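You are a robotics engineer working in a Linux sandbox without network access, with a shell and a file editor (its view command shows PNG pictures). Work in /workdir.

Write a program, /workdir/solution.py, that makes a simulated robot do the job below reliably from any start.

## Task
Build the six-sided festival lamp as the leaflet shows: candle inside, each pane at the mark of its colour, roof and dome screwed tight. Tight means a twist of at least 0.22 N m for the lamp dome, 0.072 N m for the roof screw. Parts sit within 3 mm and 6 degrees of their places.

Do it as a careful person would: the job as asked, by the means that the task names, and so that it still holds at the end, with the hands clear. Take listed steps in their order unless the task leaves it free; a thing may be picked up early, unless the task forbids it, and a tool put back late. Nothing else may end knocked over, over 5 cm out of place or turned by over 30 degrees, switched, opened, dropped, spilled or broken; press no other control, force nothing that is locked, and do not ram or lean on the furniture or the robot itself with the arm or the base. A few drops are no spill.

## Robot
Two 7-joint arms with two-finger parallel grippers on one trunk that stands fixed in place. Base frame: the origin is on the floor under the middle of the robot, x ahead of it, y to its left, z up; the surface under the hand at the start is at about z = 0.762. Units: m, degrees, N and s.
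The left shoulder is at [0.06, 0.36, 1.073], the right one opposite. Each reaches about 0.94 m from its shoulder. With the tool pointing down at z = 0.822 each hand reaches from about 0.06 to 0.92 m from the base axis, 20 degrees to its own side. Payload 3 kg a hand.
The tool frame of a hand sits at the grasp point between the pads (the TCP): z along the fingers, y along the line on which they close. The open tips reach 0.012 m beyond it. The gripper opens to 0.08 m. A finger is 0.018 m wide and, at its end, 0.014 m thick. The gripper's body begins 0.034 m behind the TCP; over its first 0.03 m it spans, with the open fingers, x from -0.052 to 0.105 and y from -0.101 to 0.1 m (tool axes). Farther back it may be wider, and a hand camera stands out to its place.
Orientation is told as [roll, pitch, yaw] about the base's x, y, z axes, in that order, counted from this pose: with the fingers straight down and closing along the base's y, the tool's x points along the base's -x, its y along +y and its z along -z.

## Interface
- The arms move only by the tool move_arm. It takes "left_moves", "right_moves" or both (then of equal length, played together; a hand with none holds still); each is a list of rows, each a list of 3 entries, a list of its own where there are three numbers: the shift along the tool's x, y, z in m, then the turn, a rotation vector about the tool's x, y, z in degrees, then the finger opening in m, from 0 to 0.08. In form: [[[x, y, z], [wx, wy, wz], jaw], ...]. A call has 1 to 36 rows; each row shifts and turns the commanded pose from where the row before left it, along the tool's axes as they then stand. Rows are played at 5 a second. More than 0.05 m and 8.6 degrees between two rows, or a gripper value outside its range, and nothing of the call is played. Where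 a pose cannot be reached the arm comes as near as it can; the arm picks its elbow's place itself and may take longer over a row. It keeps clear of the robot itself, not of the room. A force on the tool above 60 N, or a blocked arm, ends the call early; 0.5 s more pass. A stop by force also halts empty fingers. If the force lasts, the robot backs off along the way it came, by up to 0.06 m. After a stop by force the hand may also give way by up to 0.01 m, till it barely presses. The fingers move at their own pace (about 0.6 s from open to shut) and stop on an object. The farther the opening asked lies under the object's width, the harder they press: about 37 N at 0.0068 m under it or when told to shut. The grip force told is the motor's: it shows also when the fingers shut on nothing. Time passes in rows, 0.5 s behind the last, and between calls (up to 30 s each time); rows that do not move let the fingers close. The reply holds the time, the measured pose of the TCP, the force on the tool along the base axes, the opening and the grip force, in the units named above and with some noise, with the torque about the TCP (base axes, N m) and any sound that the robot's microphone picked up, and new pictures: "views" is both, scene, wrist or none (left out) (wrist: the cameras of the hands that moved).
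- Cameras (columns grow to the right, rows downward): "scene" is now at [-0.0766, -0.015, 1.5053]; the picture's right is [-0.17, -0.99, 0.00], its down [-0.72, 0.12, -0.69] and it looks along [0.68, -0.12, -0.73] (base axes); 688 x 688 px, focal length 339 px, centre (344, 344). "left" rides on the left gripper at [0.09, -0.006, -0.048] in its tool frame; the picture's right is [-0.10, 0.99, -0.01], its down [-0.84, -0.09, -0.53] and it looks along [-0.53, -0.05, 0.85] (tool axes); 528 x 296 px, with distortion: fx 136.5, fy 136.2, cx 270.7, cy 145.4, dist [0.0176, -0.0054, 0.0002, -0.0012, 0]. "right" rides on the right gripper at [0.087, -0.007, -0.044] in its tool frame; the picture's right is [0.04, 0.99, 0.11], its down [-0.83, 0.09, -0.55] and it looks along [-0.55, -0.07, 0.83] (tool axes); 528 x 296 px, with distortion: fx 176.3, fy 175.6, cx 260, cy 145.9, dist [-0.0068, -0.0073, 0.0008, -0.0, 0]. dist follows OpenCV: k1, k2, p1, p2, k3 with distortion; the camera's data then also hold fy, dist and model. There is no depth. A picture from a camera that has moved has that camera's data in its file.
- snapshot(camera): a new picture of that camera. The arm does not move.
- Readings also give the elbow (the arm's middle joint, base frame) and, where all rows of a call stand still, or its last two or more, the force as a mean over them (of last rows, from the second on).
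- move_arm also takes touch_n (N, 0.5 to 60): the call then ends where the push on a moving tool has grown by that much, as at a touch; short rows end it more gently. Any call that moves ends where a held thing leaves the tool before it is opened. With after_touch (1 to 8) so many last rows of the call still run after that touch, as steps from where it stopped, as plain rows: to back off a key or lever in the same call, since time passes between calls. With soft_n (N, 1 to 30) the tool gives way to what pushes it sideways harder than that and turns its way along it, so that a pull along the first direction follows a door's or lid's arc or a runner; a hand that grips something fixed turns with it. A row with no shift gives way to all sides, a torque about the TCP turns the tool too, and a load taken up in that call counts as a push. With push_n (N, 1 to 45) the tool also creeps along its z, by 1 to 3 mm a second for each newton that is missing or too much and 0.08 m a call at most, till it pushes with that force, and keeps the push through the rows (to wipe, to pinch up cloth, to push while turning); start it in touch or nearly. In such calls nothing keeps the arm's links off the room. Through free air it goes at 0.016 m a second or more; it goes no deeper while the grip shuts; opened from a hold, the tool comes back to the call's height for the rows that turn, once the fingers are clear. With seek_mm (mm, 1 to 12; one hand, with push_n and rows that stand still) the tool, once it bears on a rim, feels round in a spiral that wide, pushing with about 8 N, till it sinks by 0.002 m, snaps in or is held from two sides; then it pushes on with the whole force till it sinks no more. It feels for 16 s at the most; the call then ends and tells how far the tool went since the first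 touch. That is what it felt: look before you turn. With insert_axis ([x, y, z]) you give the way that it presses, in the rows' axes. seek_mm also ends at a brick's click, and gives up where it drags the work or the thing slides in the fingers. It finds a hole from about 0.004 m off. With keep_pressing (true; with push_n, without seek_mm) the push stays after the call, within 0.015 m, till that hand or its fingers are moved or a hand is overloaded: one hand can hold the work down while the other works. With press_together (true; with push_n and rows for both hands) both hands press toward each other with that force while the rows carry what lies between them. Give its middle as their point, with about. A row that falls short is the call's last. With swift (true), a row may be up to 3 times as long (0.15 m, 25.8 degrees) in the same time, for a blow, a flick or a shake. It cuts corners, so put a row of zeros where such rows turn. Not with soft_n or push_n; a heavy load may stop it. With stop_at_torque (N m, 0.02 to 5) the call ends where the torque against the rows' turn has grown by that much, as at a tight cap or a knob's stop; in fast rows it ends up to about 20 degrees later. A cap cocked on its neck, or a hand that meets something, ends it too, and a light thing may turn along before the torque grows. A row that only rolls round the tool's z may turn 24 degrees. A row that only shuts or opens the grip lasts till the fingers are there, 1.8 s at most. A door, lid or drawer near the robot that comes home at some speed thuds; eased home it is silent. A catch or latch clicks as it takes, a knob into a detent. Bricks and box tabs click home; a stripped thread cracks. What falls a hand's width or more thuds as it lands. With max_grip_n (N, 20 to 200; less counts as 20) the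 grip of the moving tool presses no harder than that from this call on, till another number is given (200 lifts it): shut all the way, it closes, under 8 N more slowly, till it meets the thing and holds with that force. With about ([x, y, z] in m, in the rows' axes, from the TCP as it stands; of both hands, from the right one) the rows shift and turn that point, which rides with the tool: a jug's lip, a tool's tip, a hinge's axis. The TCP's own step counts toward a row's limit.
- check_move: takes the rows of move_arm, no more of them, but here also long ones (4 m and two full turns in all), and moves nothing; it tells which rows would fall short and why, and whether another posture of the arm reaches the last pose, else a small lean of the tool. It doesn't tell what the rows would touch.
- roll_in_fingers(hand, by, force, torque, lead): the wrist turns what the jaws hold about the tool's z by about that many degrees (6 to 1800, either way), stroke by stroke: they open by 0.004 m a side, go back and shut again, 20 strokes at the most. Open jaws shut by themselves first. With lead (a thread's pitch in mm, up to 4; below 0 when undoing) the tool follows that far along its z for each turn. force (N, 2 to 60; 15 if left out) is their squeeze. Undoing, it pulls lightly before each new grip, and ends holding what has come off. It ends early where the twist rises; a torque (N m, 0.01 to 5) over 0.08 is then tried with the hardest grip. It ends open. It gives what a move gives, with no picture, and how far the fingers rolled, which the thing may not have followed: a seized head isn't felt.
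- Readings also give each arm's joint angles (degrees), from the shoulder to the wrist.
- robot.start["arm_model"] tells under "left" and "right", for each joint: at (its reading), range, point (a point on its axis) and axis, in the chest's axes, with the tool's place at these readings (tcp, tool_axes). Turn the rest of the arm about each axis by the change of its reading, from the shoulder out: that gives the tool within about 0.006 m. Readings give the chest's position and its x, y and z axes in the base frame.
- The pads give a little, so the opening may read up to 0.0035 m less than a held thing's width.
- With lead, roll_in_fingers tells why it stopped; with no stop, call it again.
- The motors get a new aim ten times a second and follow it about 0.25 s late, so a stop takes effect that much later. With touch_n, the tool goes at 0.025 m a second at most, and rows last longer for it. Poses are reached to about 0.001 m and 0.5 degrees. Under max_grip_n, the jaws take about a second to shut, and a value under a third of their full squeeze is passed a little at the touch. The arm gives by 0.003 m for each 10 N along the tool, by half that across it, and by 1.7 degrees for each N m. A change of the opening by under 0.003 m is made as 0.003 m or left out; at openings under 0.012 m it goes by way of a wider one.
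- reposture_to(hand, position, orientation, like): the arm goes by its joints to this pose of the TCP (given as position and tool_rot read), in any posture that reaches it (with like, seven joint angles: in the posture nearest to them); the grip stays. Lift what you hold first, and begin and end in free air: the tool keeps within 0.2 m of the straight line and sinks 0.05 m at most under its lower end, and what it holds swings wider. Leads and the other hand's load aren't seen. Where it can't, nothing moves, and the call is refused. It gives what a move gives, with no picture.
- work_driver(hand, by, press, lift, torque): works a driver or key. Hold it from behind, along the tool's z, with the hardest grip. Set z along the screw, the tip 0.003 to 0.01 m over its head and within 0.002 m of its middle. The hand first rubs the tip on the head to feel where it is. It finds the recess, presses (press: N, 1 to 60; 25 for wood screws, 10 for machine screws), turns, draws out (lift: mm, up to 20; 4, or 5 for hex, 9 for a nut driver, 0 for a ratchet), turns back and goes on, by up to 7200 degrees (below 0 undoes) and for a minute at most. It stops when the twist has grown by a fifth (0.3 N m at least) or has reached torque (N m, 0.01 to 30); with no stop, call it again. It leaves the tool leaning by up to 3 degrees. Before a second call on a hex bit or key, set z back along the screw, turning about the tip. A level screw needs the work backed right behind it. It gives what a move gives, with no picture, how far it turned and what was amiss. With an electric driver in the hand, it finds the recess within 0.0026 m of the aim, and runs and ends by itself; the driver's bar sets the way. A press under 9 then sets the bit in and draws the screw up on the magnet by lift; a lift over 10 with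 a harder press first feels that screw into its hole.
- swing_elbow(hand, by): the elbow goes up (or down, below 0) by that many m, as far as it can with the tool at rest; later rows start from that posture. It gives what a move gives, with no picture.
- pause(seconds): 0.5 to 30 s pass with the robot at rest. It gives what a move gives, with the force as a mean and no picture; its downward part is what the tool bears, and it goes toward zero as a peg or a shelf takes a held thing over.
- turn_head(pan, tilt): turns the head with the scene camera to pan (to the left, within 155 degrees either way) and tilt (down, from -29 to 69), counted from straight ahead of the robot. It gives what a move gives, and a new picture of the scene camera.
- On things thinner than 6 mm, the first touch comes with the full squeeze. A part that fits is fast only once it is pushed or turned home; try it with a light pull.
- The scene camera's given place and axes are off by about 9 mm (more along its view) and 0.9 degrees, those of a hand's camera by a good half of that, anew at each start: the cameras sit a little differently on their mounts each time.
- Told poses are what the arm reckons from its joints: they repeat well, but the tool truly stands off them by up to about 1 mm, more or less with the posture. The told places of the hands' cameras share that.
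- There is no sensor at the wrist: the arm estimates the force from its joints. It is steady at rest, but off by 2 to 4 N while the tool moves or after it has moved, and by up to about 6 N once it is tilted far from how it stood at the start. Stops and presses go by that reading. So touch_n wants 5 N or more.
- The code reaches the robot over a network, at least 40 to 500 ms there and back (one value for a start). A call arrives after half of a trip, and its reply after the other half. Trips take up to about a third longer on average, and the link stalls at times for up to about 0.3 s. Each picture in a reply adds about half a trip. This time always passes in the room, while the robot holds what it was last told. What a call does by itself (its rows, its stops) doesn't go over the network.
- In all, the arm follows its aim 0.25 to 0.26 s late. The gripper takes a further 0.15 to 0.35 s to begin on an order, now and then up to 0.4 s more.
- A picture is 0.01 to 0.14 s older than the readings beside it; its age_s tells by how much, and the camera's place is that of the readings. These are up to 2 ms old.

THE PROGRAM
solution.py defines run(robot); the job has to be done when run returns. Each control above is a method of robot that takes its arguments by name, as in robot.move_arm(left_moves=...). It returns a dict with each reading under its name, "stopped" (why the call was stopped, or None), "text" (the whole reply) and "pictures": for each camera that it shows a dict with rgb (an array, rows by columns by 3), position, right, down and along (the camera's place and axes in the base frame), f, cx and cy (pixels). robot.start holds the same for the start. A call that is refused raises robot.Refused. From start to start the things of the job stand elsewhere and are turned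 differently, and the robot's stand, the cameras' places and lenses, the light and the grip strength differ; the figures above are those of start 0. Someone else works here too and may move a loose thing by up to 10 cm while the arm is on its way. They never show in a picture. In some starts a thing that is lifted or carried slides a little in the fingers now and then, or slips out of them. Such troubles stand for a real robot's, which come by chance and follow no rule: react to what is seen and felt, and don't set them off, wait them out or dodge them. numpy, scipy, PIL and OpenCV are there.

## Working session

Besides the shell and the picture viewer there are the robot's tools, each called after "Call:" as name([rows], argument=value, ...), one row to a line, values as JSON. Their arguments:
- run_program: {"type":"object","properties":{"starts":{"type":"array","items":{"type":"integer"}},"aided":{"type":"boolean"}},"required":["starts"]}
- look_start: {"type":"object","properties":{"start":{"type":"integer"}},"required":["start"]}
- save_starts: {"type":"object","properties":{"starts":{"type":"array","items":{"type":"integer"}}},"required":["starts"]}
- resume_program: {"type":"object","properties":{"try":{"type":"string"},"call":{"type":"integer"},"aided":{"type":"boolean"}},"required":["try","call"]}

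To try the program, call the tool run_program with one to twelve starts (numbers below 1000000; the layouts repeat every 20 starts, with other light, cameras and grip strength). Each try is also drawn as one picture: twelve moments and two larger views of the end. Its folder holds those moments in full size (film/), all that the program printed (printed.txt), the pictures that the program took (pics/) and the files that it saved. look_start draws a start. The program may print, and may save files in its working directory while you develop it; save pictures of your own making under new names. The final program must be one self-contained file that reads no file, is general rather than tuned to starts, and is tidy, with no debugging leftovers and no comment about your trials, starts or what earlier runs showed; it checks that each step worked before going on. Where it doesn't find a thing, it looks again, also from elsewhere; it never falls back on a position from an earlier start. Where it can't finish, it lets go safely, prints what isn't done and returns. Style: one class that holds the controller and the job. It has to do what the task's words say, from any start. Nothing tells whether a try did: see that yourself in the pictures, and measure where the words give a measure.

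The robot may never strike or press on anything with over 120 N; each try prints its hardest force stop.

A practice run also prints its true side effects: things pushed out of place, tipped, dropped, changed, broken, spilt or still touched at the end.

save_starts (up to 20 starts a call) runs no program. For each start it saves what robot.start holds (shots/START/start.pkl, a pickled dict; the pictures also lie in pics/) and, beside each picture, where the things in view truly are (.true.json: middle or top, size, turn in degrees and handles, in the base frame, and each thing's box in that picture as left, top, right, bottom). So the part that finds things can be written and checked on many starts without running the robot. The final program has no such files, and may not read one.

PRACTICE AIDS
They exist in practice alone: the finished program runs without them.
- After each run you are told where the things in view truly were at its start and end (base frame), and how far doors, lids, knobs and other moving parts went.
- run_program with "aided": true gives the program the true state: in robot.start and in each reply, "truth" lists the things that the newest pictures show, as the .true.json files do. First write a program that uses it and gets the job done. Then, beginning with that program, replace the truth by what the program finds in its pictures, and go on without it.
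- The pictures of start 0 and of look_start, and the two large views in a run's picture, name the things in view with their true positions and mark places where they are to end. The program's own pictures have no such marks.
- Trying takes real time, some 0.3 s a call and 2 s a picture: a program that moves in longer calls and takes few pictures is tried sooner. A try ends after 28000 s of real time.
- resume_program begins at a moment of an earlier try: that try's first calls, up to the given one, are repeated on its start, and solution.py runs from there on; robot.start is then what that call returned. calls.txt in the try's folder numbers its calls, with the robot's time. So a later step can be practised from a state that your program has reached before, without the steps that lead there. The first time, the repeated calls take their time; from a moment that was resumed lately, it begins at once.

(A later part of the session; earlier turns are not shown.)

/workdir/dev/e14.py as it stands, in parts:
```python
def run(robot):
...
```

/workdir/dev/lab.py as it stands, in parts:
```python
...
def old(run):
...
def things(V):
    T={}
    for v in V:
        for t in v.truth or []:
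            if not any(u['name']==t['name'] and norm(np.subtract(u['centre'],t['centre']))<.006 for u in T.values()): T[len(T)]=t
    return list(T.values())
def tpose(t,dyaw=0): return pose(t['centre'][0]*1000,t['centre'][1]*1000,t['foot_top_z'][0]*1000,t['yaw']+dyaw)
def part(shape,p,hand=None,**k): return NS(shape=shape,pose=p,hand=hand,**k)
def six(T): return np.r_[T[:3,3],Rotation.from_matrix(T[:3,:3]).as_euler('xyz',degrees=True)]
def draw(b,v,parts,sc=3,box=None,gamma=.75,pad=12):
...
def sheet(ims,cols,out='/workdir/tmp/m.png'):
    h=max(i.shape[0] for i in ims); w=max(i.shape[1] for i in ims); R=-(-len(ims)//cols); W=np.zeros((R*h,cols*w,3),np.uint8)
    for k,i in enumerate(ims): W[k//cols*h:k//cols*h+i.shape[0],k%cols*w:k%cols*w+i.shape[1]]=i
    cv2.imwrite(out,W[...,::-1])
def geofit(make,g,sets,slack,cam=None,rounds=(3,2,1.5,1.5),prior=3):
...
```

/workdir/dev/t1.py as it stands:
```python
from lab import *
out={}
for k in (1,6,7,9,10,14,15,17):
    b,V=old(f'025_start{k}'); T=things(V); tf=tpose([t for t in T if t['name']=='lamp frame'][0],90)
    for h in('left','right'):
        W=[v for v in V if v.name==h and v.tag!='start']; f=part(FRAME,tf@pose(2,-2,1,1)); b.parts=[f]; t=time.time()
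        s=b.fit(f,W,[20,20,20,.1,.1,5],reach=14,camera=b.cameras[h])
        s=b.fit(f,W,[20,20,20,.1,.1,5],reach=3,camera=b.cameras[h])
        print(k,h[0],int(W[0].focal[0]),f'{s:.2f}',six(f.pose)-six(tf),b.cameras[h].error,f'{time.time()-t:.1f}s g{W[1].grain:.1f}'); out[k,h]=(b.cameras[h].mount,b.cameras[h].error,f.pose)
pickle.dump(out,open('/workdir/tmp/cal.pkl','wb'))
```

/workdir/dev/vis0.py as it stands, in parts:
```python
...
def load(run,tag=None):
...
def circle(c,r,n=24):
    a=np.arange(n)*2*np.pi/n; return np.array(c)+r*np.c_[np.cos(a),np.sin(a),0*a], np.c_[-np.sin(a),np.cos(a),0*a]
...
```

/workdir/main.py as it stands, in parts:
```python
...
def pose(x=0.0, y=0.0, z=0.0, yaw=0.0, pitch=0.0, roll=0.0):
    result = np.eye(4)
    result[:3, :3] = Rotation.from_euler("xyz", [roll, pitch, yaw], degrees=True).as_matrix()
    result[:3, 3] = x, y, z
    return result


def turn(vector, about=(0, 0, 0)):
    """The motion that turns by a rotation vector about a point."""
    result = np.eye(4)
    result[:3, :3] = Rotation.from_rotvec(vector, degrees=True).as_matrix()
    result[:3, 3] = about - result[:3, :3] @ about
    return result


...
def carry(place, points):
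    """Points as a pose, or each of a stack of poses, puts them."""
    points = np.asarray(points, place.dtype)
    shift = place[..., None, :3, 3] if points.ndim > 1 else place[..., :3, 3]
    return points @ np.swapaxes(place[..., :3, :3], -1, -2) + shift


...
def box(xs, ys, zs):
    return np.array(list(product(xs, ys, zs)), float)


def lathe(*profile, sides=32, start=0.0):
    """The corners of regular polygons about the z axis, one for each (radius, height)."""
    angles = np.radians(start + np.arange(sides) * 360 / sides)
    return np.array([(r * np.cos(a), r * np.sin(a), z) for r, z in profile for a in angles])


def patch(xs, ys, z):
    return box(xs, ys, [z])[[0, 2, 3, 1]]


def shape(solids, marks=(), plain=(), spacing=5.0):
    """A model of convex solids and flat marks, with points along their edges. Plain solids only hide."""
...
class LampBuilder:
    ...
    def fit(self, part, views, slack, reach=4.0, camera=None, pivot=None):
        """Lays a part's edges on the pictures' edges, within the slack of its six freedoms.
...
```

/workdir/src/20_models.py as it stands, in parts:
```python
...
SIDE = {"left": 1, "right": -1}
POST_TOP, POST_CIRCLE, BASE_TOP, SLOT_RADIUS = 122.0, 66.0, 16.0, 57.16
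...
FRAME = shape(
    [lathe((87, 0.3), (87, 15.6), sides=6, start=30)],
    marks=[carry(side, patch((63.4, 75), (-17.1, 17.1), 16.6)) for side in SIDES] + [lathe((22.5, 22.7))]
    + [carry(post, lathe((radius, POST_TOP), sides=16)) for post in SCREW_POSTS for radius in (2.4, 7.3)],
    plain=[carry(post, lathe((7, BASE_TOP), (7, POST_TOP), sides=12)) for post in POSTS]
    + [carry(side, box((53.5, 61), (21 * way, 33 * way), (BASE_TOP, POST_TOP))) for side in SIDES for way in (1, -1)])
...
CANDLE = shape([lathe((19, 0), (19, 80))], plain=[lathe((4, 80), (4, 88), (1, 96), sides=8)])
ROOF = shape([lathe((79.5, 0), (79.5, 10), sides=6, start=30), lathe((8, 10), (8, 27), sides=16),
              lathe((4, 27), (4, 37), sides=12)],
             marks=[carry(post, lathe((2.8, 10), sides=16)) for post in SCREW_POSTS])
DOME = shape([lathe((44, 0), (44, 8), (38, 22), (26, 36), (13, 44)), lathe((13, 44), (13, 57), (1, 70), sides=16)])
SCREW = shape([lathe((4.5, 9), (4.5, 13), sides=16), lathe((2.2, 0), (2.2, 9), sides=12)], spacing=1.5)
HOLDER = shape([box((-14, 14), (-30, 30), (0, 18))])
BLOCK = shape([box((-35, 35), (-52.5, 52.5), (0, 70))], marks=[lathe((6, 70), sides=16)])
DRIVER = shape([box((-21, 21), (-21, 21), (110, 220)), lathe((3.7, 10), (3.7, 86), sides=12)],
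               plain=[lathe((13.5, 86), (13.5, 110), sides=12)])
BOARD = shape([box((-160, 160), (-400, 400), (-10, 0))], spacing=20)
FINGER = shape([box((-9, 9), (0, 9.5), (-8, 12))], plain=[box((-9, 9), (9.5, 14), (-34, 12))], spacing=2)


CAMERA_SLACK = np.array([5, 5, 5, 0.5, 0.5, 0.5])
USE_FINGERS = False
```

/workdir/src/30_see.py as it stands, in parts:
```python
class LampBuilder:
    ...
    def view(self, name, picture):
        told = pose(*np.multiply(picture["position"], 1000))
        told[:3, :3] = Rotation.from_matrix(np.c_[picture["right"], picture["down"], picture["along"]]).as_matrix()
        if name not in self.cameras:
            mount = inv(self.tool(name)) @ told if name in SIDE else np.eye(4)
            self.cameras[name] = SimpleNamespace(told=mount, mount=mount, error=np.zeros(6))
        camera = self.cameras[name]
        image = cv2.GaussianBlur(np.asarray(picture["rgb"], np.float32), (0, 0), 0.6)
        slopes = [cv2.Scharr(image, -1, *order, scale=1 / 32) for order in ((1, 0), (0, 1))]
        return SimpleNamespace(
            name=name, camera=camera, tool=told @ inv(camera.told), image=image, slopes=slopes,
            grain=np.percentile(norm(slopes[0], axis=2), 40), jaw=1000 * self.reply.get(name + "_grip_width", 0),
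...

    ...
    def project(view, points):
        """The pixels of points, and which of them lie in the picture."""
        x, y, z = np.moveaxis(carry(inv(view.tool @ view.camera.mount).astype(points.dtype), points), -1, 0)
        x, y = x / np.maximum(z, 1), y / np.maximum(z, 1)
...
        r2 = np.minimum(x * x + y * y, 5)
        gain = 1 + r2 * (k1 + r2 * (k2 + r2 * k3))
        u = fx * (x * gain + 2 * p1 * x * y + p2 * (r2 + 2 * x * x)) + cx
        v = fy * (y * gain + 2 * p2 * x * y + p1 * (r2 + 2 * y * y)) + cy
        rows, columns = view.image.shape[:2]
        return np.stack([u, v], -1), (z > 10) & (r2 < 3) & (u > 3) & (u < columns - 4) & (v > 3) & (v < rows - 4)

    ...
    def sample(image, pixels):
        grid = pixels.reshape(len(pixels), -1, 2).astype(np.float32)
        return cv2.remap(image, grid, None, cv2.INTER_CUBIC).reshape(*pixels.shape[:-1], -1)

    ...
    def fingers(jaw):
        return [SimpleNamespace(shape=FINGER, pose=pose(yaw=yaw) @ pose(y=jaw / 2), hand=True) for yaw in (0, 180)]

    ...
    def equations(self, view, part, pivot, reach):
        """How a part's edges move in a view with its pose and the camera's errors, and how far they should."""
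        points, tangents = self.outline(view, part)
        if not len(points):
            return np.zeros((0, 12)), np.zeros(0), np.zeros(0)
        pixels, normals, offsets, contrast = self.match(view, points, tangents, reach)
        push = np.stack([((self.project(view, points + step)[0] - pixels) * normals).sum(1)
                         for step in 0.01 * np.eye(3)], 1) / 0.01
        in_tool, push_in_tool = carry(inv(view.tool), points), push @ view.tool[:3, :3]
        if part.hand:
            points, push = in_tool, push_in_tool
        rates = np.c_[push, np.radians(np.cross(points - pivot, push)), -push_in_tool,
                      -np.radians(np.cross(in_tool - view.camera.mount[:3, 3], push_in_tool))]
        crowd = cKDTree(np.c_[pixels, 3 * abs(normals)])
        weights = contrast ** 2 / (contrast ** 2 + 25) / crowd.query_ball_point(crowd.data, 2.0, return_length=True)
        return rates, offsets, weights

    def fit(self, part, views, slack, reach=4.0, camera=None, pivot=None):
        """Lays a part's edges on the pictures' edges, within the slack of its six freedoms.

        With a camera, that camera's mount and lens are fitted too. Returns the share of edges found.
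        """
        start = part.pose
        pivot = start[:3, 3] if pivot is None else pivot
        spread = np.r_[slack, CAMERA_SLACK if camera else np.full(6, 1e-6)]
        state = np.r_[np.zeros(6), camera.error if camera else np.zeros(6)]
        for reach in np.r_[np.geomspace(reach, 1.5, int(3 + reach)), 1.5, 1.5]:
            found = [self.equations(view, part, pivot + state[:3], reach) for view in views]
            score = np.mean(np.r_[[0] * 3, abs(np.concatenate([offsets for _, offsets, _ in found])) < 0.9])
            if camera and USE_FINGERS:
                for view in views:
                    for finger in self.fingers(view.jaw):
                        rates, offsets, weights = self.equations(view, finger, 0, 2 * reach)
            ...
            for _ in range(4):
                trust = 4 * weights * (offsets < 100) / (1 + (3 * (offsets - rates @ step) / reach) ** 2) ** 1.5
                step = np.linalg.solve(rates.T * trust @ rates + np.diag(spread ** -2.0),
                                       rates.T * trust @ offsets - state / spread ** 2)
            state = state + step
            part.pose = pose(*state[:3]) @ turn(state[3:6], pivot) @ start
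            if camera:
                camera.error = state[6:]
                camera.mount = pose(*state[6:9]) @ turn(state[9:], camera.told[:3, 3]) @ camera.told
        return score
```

```bash
cd /workdir && python3 - <<'EOF'
p='src/30_see.py'; s=open(p).read()
s=s.replace("error=np.zeros(9)","error=np.zeros(6)")
s=s.replace("""        fx, fy = map(float, view.focal * (1 + view.camera.error[6] / 100))
        cx, cy = map(float, view.centre + view.camera.error[7:])
""","")
s=s.replace("k1, k2, p1, p2, k3 = map(float, view.dist)","fx, fy, cx, cy, k1, k2, p1, p2, k3 = view.lens")
s=s.replace("""            focal=np.array([picture["f"], picture.get("fy", picture["f"])]),
            centre=np.array([picture["cx"], picture["cy"]]) - 0.5, dist=picture.get("dist", np.zeros(5)))""","""            lens=np.r_[picture["f"], picture.get("fy", picture["f"]), picture["cx"] - 0.5, picture["cy"] - 0.5,
                       picture.get("dist", np.zeros(5))].tolist())""")
s=s.replace("""push_in_tool)),
                      ((pixels - view.centre) * normals).sum(1) / 100, normals]""","push_in_tool))]")
s=s.replace("15","12").replace("np.full(9, 1e-6)","np.full(6, 1e-6)").replace("np.zeros(9)","np.zeros(6)").replace("state[9:12]","state[9:]")
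open(p,'w').write(s)
p='src/20_models.py'; s=open(p).read()
s=s.replace("[5, 5, 5, 0.5, 0.5, 0.5, 1.0, 1.0, 1.0]","[5, 5, 5, 0.5, 0.5, 0.5]").replace("(88, 0), (88, BASE_TOP)","(87, 0.3), (87, 15.6)").replace("patch((64, 75), (-17, 17), BASE_TOP)","patch((63.4, 75), (-17.1, 17.1), 16.6)").replace("(23, 25)","(22.5, 22.7)").replace("(2.6, 7)","(2.4, 7.3)")
open(p,'w').write(s)
p='dev/lab.py'; s=open(p).read(); s=s.replace("15","12").replace("np.full(9","np.full(6"); open(p,'w').write(s)
EOF
cd dev && python3 t1.py | cut -c1-60 && cat > t4.py <<'EOF'
from lab import *
cal=pickle.load(open('/workdir/tmp/cal.pkl','rb')); ims=[]
for k,h in ((14,'right'),(6,'right'),(15,'left'),(9,'right')):
    b,V=old(f'025_start{k}'); c=b.cameras[h]; c.mount,c.error,p=cal[k,h]
    for v in [v for v in V if v.name==h and v.tag=='frame'][0:4:3]:
      for sg in(1,-1):
        res=.12; y=np.arange(-8,32,res); z=np.arange(20,-28,-res); Y,Z=np.meshgrid(y,z); X=carry(v.tool,np.stack([9+0*Y,sg*(Y+v.jaw/2),Z],-1).reshape(-1,3))
        im=b.sample(v.rgb,b.project(v,X)[0].reshape(*Y.shape,2)); im=(255*(im/255)**.6).astype(np.uint8)
        for a in range(-5,31,5):
            for d in range(-25,20,5): cv2.circle(im,(int((a+8)/res),int((20-d)/res)),1+(a==0 and d==0),(255,255,0),-1)
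        ims.append(im)
sheet(ims,4)
EOF
python3 t4.py
```

```text
Traceback (most recent call last):
  File "/workdir/dev/t1.py", line 9, in <module>
    print(k,h[0],int(W[0].focal[0]),f'{s:.2f}',six(f.pose)-six(tf),b.cameras[h].error,f'{time.time()-t:.1f}s g{W[1].grain:.1f}'); out[k,h]=(b.cameras[h].mount,b.cameras[h].error,f.pose)
                     ^^^^^^^^^^
AttributeError: 'types.SimpleNamespace' object has no attribute 'focal'
```

View /workdir/tmp/m.png

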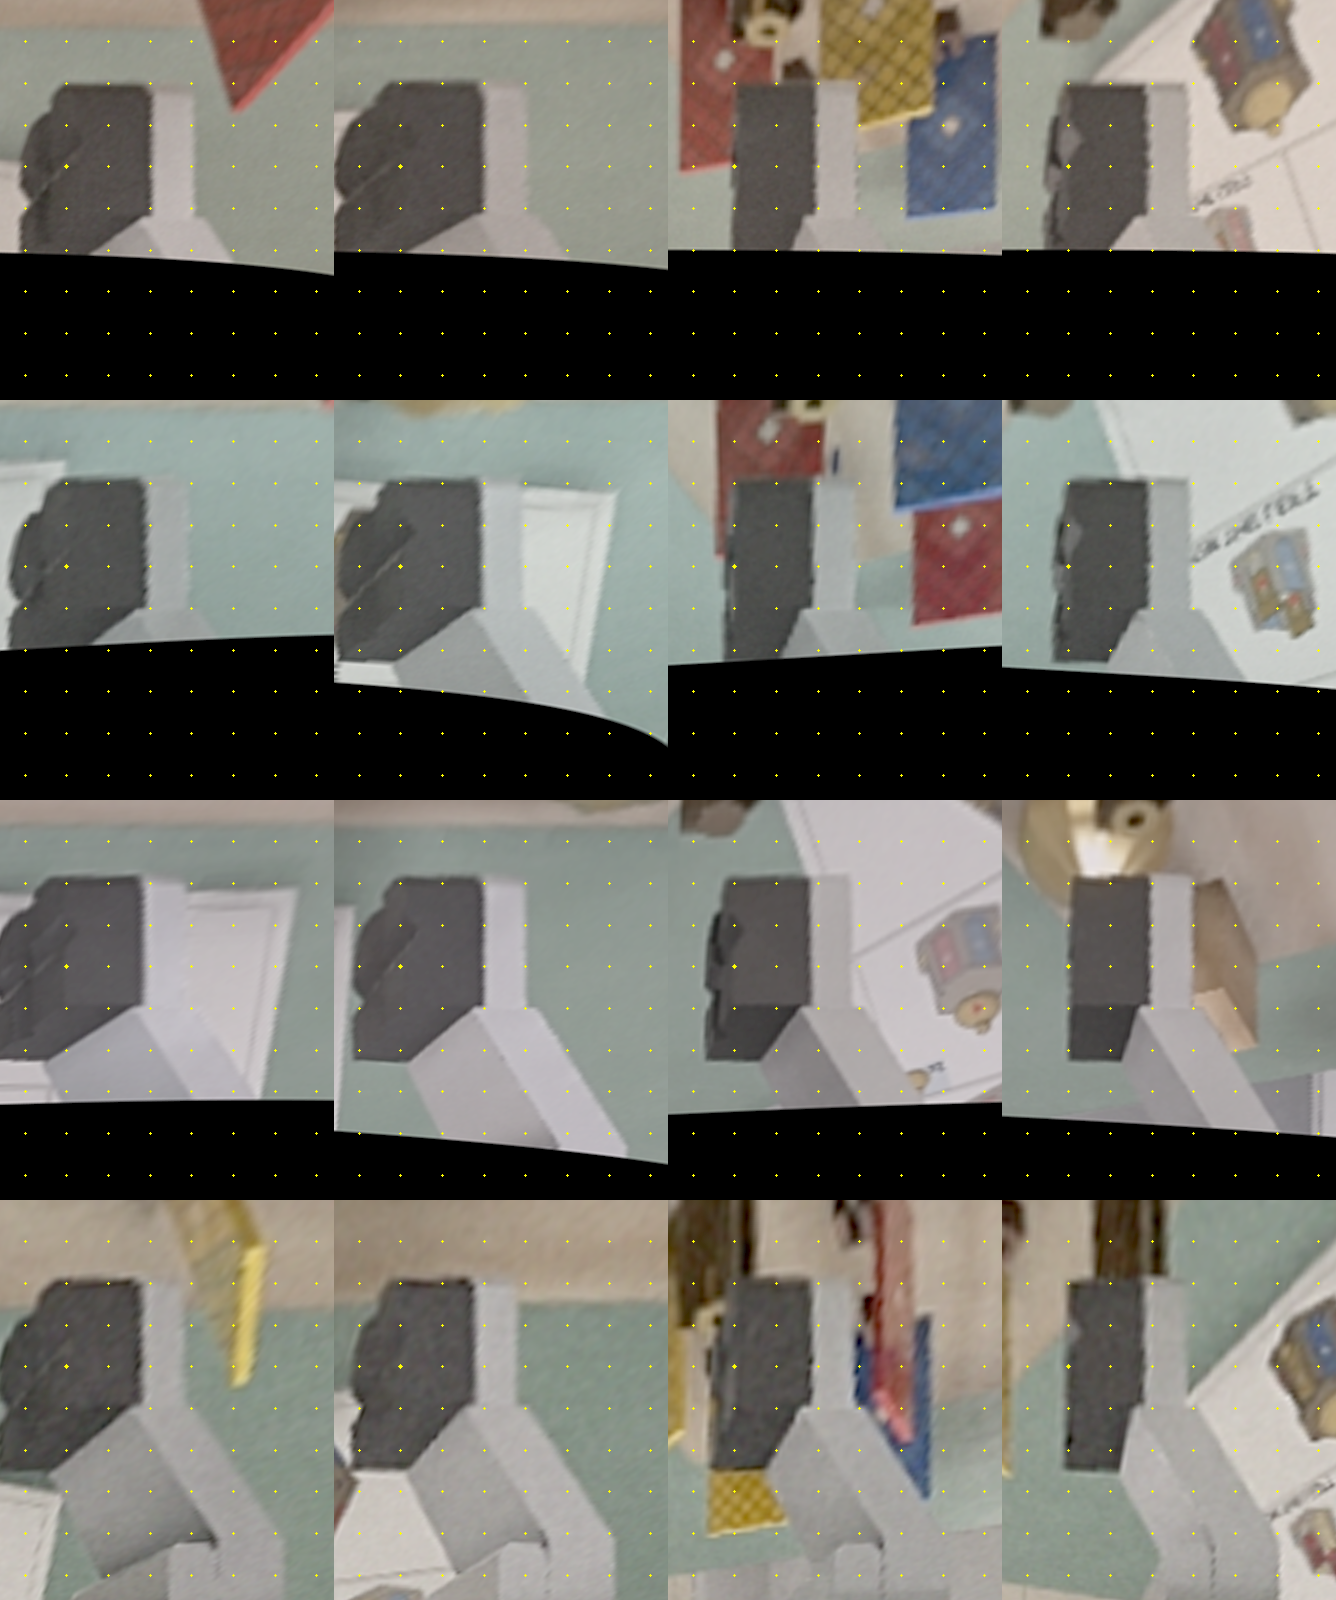

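```bash
cd /workdir/dev && sed -i 's/focal\[0\]/lens[0]/' t1.py && python3 t1.py | cut -c1-62 && cat > t5.py <<'EOF'
from lab import *
cal=pickle.load(open('/workdir/tmp/cal.pkl','rb'))
def finger(hw,yo,zb,zt):
    return shape([box((-hw,hw),(2,yo),(zb,zt))],plain=[box((-9,9),(0,2.5),(-6,13)),box((-7,7),(9.6,14),(-30,-3))],spacing=2)
sets=[]
for k in (1,6,7,9,10,14,15,17):
    b,V=old(f'025_start{k}'); b.fingers=lambda j:[]
    for h in('left','right'):
        c=b.cameras[h]; c.mount,c.error,p=cal[k,h]
        for v in [v for v in V if v.name==h and v.tag=='frame'][:4]:
            for f in LampBuilder.fingers(v.jaw): sets.append((b,f,[v]))
import io,contextlib
with contextlib.redirect_stdout(io.StringIO()): g=geofit(finger,dict(hw=7.5,yo=9.5,zb=-4,zt=11.3),sets,[1e-4]*6,rounds=(4,3,2,1.5))
print(g)
E=[]
for b,f,W in sets:
    p=f.pose; b.fit(f,W,[1e-4,3,3,1e-4,1e-4,1e-4],reach=3); E.append((f.pose-p)[1:3,3])
E=np.array(E).reshape(16,4,2,2); print('mean y,z',E.mean((1,2)).T,'\nhalf diff y',((E[:,:,0,0]-E[:,:,1,0])/2).T, E.mean(2).std(1).mean(0))
EOF
python3 t5.py
```

```text
1 l 138 0.71 [0.75 0.15 1.18 0.11 0.01 0.33] [-5.47 -1.25  1.9
1 r 113 0.75 [-0.09 -0.14 -1.41 -0.03  0.03  0.27] [-2.26 -0.0
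6 l 131 0.79 [-0.56 -0.34 -0.03  0.02  0.04 -0.45] [-5.97 -2.9
6 r 198 0.86 [-0.39 -0.19 -0.66  0.01  0.01 -0.48] [-5.75 -0.5
7 l 116 0.74 [ 0.51 -0.53 -2.13 -0.09 -0.03 -0.45] [  8.06   1
7 r 142 0.78 [ 0.08 -0.77 -0.06 -0.07  0.07 -0.59] [ 0.62  0.1
9 l 133 0.80 [-0.57 -0.79 -0.4   0.03 -0.09  0.24] [ 1.49  1.4
9 r 162 0.84 [ 0.35 -0.14 -0.43  0.03 -0.11  0.17] [ 4.01 -3.4
10 l 134 0.80 [ 0.29  0.12 -0.22  0.05 -0.13 -0.29] [ 5.84  3.
10 r 165 0.77 [ 0.52  0.2   0.02  0.02 -0.04 -0.36] [-3.54  8.
14 l 122 0.80 [ 0.31  0.28 -0.59  0.12 -0.06  0.13] [-0.45  1.
14 r 215 0.82 [ 0.7   0.49 -0.62  0.13 -0.1  -0.05] [-2.55  0.
15 l 175 0.87 [-0.9  -0.11 -1.19 -0.02  0.05 -0.32] [-7.72 -1.
15 r 150 0.79 [-1.14  1.48 -0.73  0.09  0.04 -0.31] [ 2.59 -2.
17 l 142 0.78 [-0.3  -0.45 -1.87  0.04  0.01 -0.28] [-1.07  1.
17 r 117 0.69 [ 0.24  0.07 -0.34 -0.02 -0.06 -0.2 ] [-7.58  3.
{'hw': np.float64(9.509744935008312), 'yo': np.float64(8.951097096675882), 'zb': np.float64(-4.579237327098474), 'zt': np.float64(9.733713594657731)}
mean y,z [[-0.18 -0.06 -0.08  0.25 -0.24  0.25  0.06  0.34 -0.21  0.13  0.45  0.39  0.08  0.23  0.23 -0.37]
 [-1.42  0.4  -0.56  0.57  2.28 -0.71 -0.1  -0.2  -0.53 -0.18 -0.29  0.25  0.83  0.37  0.97 -0.47]] 
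half diff y [[-0.27  0.12 -0.18  0.18 -0.32 -0.18 -0.09 -0.2  -0.06 -0.15  0.14 -0.04  0.24  0.04 -0.13  0.34]
 [-0.31  0.03 -0.1   0.15 -0.21 -0.11 -0.02 -0.14 -0.06 -0.2   0.2   0.09  0.32  0.13 -0.18  0.13]
 [-0.06  0.2  -0.06  0.13 -0.08  0.02  0.06 -0.04  0.08 -0.01  0.13  0.06  0.36  0.25 -0.05  0.2 ]
 [ 0.08  0.24  0.21  0.31  0.01  0.16  0.17  0.12  0.19  0.08  0.2   0.16  0.28  0.17  0.09  0.17]] [0.02 0.11]
```

```bash
cd /workdir && python3 - <<'EOF'
p='src/20_models.py'; s=open(p).read()
i=s.index('FINGER = '); j=s.index('\n',i)
s=s[:i]+'''FINGER = shape([box((-9.5, 9.5), (2, 8.95), (-4.6, 9.75))], spacing=2,
               plain=[box((-11, 11), (0, 2.5), (-7, 11)), box((-9, 9), (9.1, 14), (-4, 9)),
                      np.r_[box((-9, 9), (9.1, 14), [-4]), box((-9, 9), (17, 26), (-22, -34))]])'''+s[j:]
s=s.replace('USE_FINGERS = False','USE_FINGERS = True')
open(p,'w').write(s)
p='dev/t1.py'; s=open(p).read()
s=s.replace("        s=b.fit(f,W,[20,20,20,.1,.1,5],reach=14","        M.USE_FINGERS=False; s=b.fit(f,W,[20,20,20,.1,.1,5],reach=14").replace("        s=b.fit(f,W,[20,20,20,.1,.1,5],reach=3","        M.USE_FINGERS=True; s=b.fit(f,W,[20,20,20,.1,.1,5],reach=3")
open(p,'w').write(s)
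EOF
cd dev; python3 t1.py | cut -c1-52; cat > t6.py <<'EOF'
from lab import *
cal=pickle.load(open('/workdir/tmp/cal.pkl','rb'))
for r in ('004_start14','005_start14','009_start14','010_start14','017_start14','018_start14','021_start14','022_start14'):
    S=pickle.load(open(f'/workdir/runs/{r}/shots.pkl','rb')); print(r,' '.join(f"{i}{s['cam'][0]}:{s['tag']}" for i,s in enumerate(S)))
b,V=old('004_start14'); c=b.cameras['right']; c.mount,c.error,fp=cal[14,'right']
T=things(V); g=lambda n:[t for t in T if t['name']==n][0]
P=[part(CANDLE,tpose(g('battery candle'))),part(ROOF,tpose(g('lamp roof'),90)),part(DOME,tpose(g('lamp dome'))),part(BLOCK,tpose(g('tool block'),90)),part(DRIVER,tpose(g('electric cross screwdriver'),90)@pose(z=-86))]
b.parts=P+[part(FRAME,fp)]
W=[v for v in V if v.name=='right' and v.tag not in('frame','start')]
sheet([draw(b,v,P,1.5,np.array([0,0,528,296])) for v in W[:8]],2)
EOF
python3 t6.py
```

```text
1 l 138 0.71 [ 0.73  0.15  0.17  0.08 -0.02  0.31] [
1 r 113 0.75 [-0.05 -0.14 -1.26 -0.03  0.03  0.24] [
6 l 131 0.79 [-0.53 -0.35 -0.68  0.01  0.03 -0.4 ] [
6 r 198 0.85 [-0.39 -0.22 -0.54  0.01  0.02 -0.46] [
7 l 116 0.74 [ 0.41 -0.55 -0.18 -0.08 -0.02 -0.52] [
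7 r 142 0.79 [ 0.1  -0.78 -0.59 -0.05  0.08 -0.56] [
9 l 133 0.80 [-0.56 -0.8  -0.45  0.02 -0.1   0.25] [
9 r 162 0.83 [ 0.34 -0.15 -0.51  0.04 -0.1   0.22] [
10 l 134 0.80 [ 0.29  0.12 -0.62  0.04 -0.13 -0.33] 
10 r 165 0.77 [ 0.51  0.21 -0.11  0.02 -0.04 -0.34] 
14 l 122 0.80 [ 0.33  0.27 -0.9   0.14 -0.07  0.21] 
14 r 215 0.82 [ 0.72  0.45 -0.86  0.12 -0.09 -0.05] 
15 l 175 0.87 [-0.9  -0.09 -0.73 -0.    0.06 -0.29] 
15 r 150 0.79 [-1.14  1.46 -0.45  0.09  0.06 -0.28] 
17 l 142 0.78 [-0.31 -0.49 -1.09  0.04  0.02 -0.25] 
17 r 117 0.69 [ 0.27  0.08 -0.9  -0.02 -0.07 -0.28] 
004_start14 0s:start 1r:start 2l:start 3r:frame 4r:frame 5r:frame 6r:frame 7r:frame 8r:frame 9r:frame 10r:frame 11r:frame 12r:frame 13r:frame 14r:frame 15r:roof 16r:roof 17r:roof 18r:roof 19r:roof 20r:screws 21r:dome 22r:dome 23r:driver 24r:driver 25r:driver 26r:driver 27r:driver
005_start14 0s:start 1r:start 2l:start 3r:candle 4r:candle_held 5r:candle_held 6r:candle_in 7l:pane 8l:pane_held 9l:pane_in 10l:pane 11l:pane_held 12l:pane_in 13l:pane 14l:pane_held 15l:pane_in 16l:pane 17l:pane_held 18l:pane_in 19l:pane 20l:pane_held 21l:pane_in 22l:pane 23l:pane_held
009_start14 0l:start 1l: 2l:pane_in 3l: 4l:pane_in 5r:roof 6r:roof_held 7r:roof_held 8r:roof_held 9r: 10r:roof_on 11r:roof_on 12r:roof_on
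010_start14 0r:start 1r:driver 2r:driver_held 3r:driver_held 4r:over_screw 5r:pick 6r:over_hole 7r:drive 8r:over_screw 9r:pick 10r:over_hole 11r:drive 12r:over_block 13r:
017_start14 0s:start 1r:start 2l:start 3r: 4r:over_screw 5r:wd 6r:over_screw 7r:wd
018_start14 0r:start 1r:over_screw 2r:screw_grip 3r:screw_held 4r:over_hole 5r:in_hole 6r:set 7r:over_screw 8r:screw_grip 9r:screw_held 10r:over_hole 11r:in_hole 12r:set
021_start14 0r:start 1r:set 2r:drv 3r:drv 4r:over_screw 5r:wd 6r: 7r:over_screw 8r:wd 9r: 10r:drv_back 11r: 12r:dome
022_start14 0r:start 1r:dome 2r:dome_held 3r:dome_held 4r:dome_over 5r: 6r:rolled 7r:rolled
```

View /workdir/tmp/m.png

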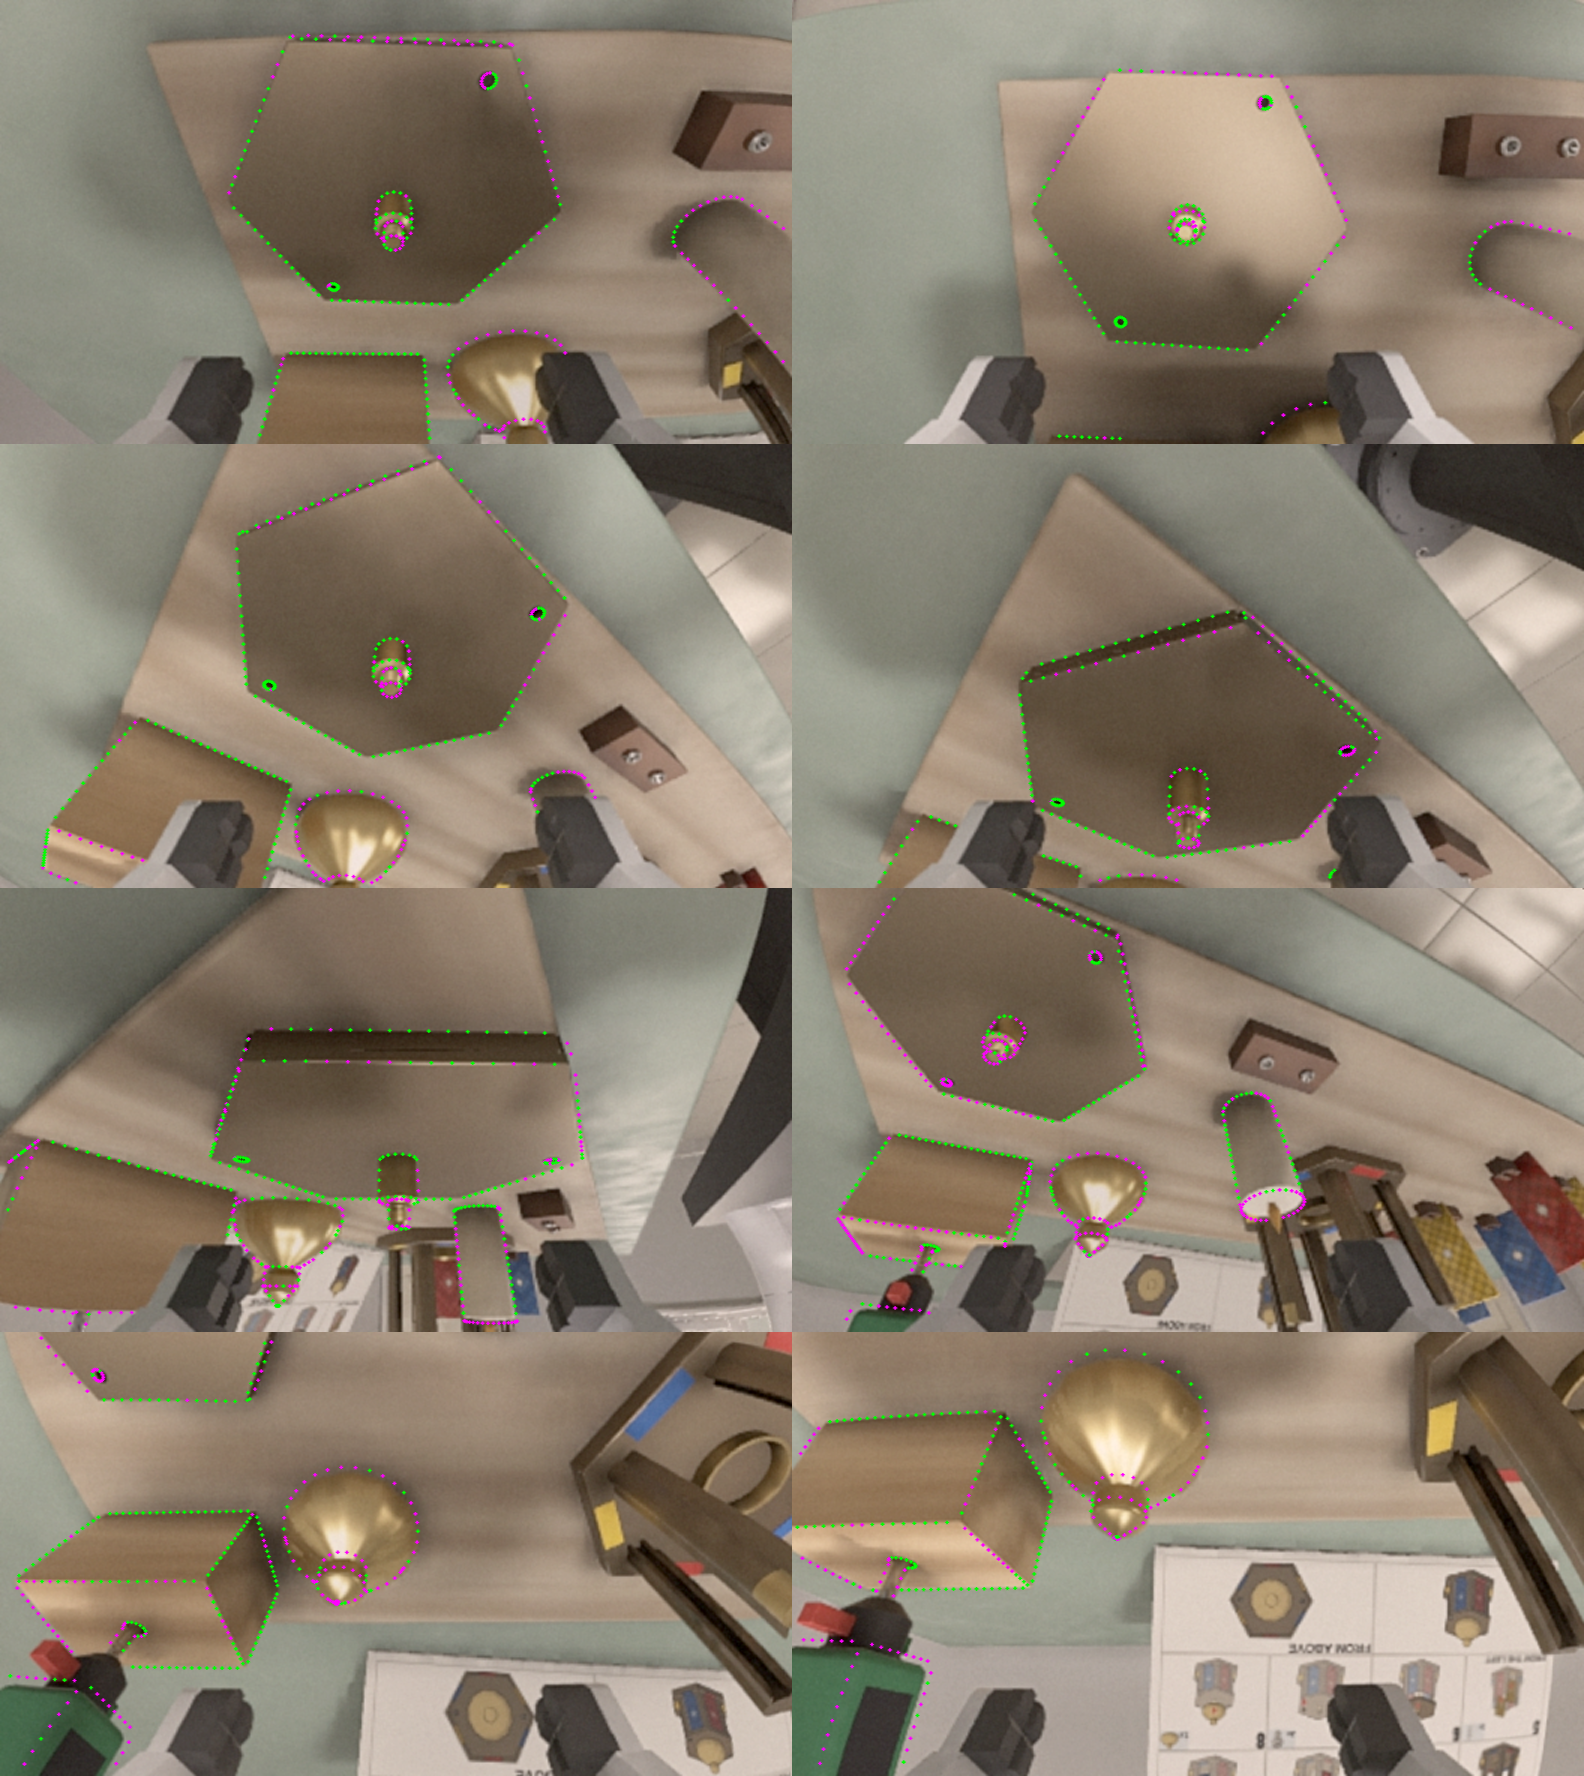

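```bash
cd /workdir && sed -i 's/(-4.6, 9.75)/(-5.4, 8.95)/; s/(0, 2.5), (-7, 11)/(0, 2.5), (-8, 10)/' src/20_models.py && cd dev && python3 t1.py >/dev/null && cat >> lab.py <<'EOF'
def cal_old(run,k=None):
    cal=pickle.load(open('/workdir/tmp/cal.pkl','rb')); k=int(run.split('start')[1]); b,V=old(run)
    for h in SIDE:
        if h in b.cameras:
            c=b.cameras[h]; e=c.error=cal[k,h][1]; c.mount=pose(*e[:3])@turn(e[3:],c.told[:3,3])@c.told
    return b,V,cal[k,'right'][2]
EOF
cat > t7.py <<'EOF'
from lab import *
b,V,fp=cal_old('004_start14'); T=things(V); g=lambda n:[t for t in T if t['name']==n][0]
cand,roof,dome,block,drv=P=[part(CANDLE,tpose(g('battery candle'))),part(ROOF,tpose(g('lamp roof'),90)),part(DOME,tpose(g('lamp dome'))),part(BLOCK,tpose(g('tool block'),90)),part(DRIVER,tpose(g('electric cross screwdriver'),90)@pose(z=-86))]
b.parts=P+[part(FRAME,fp)]; W=[v for v in V if v.name=='right' and v.tag!='start']; C=[v for v in W if v.tag!='frame']; S=[10,10,.01,.01,.01,5]
geofit(lambda r,h,r0:shape([lathe((r0,0),(r,h))]),dict(r=19,h=80,r0=19),[(b,cand,W)],S)
geofit(lambda R,h,rc,hc,rs,hs,rh,pc:shape([lathe((R,0),(R,h),sides=6,start=30),lathe((rc,h),(rc,hc),sides=16),lathe((rs,hc),(rs,hs),sides=12)],marks=[carry(pose(y=s*pc),lathe((rh,h),sides=16)) for s in(1,-1)]),dict(R=79.5,h=10,rc=8,hc=27,rs=4,hs=37,rh=2.8,pc=66),[(b,roof,C)],S)
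b2,V2,_=cal_old('022_start14'); V2[1].camera=b.cameras['right']
geofit(lambda r0,r1,r2,r3,r4,r5,k,za,zb,zt:shape([lathe((r0,0),(r1,8),(r2,16),(r3,24),(r4,32),(r5,42)),lathe((k,za),(k,zb),(1,zt),sides=16)]),dict(r0=41,r1=43.5,r2=41,r3=36,r4=28,r5=13,k=13,za=46,zb=58,zt=70),[(b,dome,C+[V2[1]])],S,rounds=(4,3,3,2,2,1.5))
geofit(lambda a,c,h,r:shape([box((-a,a),(-c,c),(0,h))],marks=[lathe((r,h),sides=16)]),dict(a=35,c=52.5,h=70,r=6),[(b,block,C)],S)
hold=part(HOLDER,pose(344.5,-211,790,-2)); scr=[part(SCREW,tpose(t)) for t in T if t['name']=='roof screw']; b.parts+=[hold]+scr
geofit(lambda a,c,h:shape([box((-a,a),(-c,c),(0,h))]),dict(a=14,c=30,h=18),[(b,hold,C)],S,rounds=(5,3,2,1.5)); print(six(hold.pose),six(inv(fp)@hold.pose))
D=[v for v in V if v.tag=='driver']
ims=[draw(b,v,[drv,block],1.2,np.array([60,0,480,296])) for v in D]+[draw(b,v,[dome],355) for v in (V2[1],V[19],V[22])]
b3,V3,_=cal_old('021_start14'); ims+=[draw(b3,v,[],1.2,np.array([60,0,480,296])) for v in (V3[3],V3[4],V3[10],V3[11])]
sheet(ims,3)
EOF
python3 t7.py
```

```text
{'r': 18.95, 'h': 77.17, 'r0': 18.42} score [0.79]
{'R': 79.33, 'h': 10.02, 'rc': 7.98, 'hc': 27.0, 'rs': 3.62, 'hs': 36.76, 'rh': 3.02, 'pc': 66.02} score [0.75]
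{'r0': 39.97, 'r1': 43.25, 'r2': 42.93, 'r3': 38.83, 'r4': 28.98, 'r5': 12.99, 'k': 12.75, 'za': 49.37, 'zb': 61.39, 'zt': 70.9} score [0.62]
{'a': 34.85, 'c': 52.5, 'h': 69.75, 'r': 5.31} score [0.88]
{'a': 13.97, 'c': 31.26, 'h': 17.61} score [0.88]
[ 345.42 -209.81  790.      0.     -0.     -2.08] [-144.2  -144.52    0.66   -0.12    0.07   -0.03]
```

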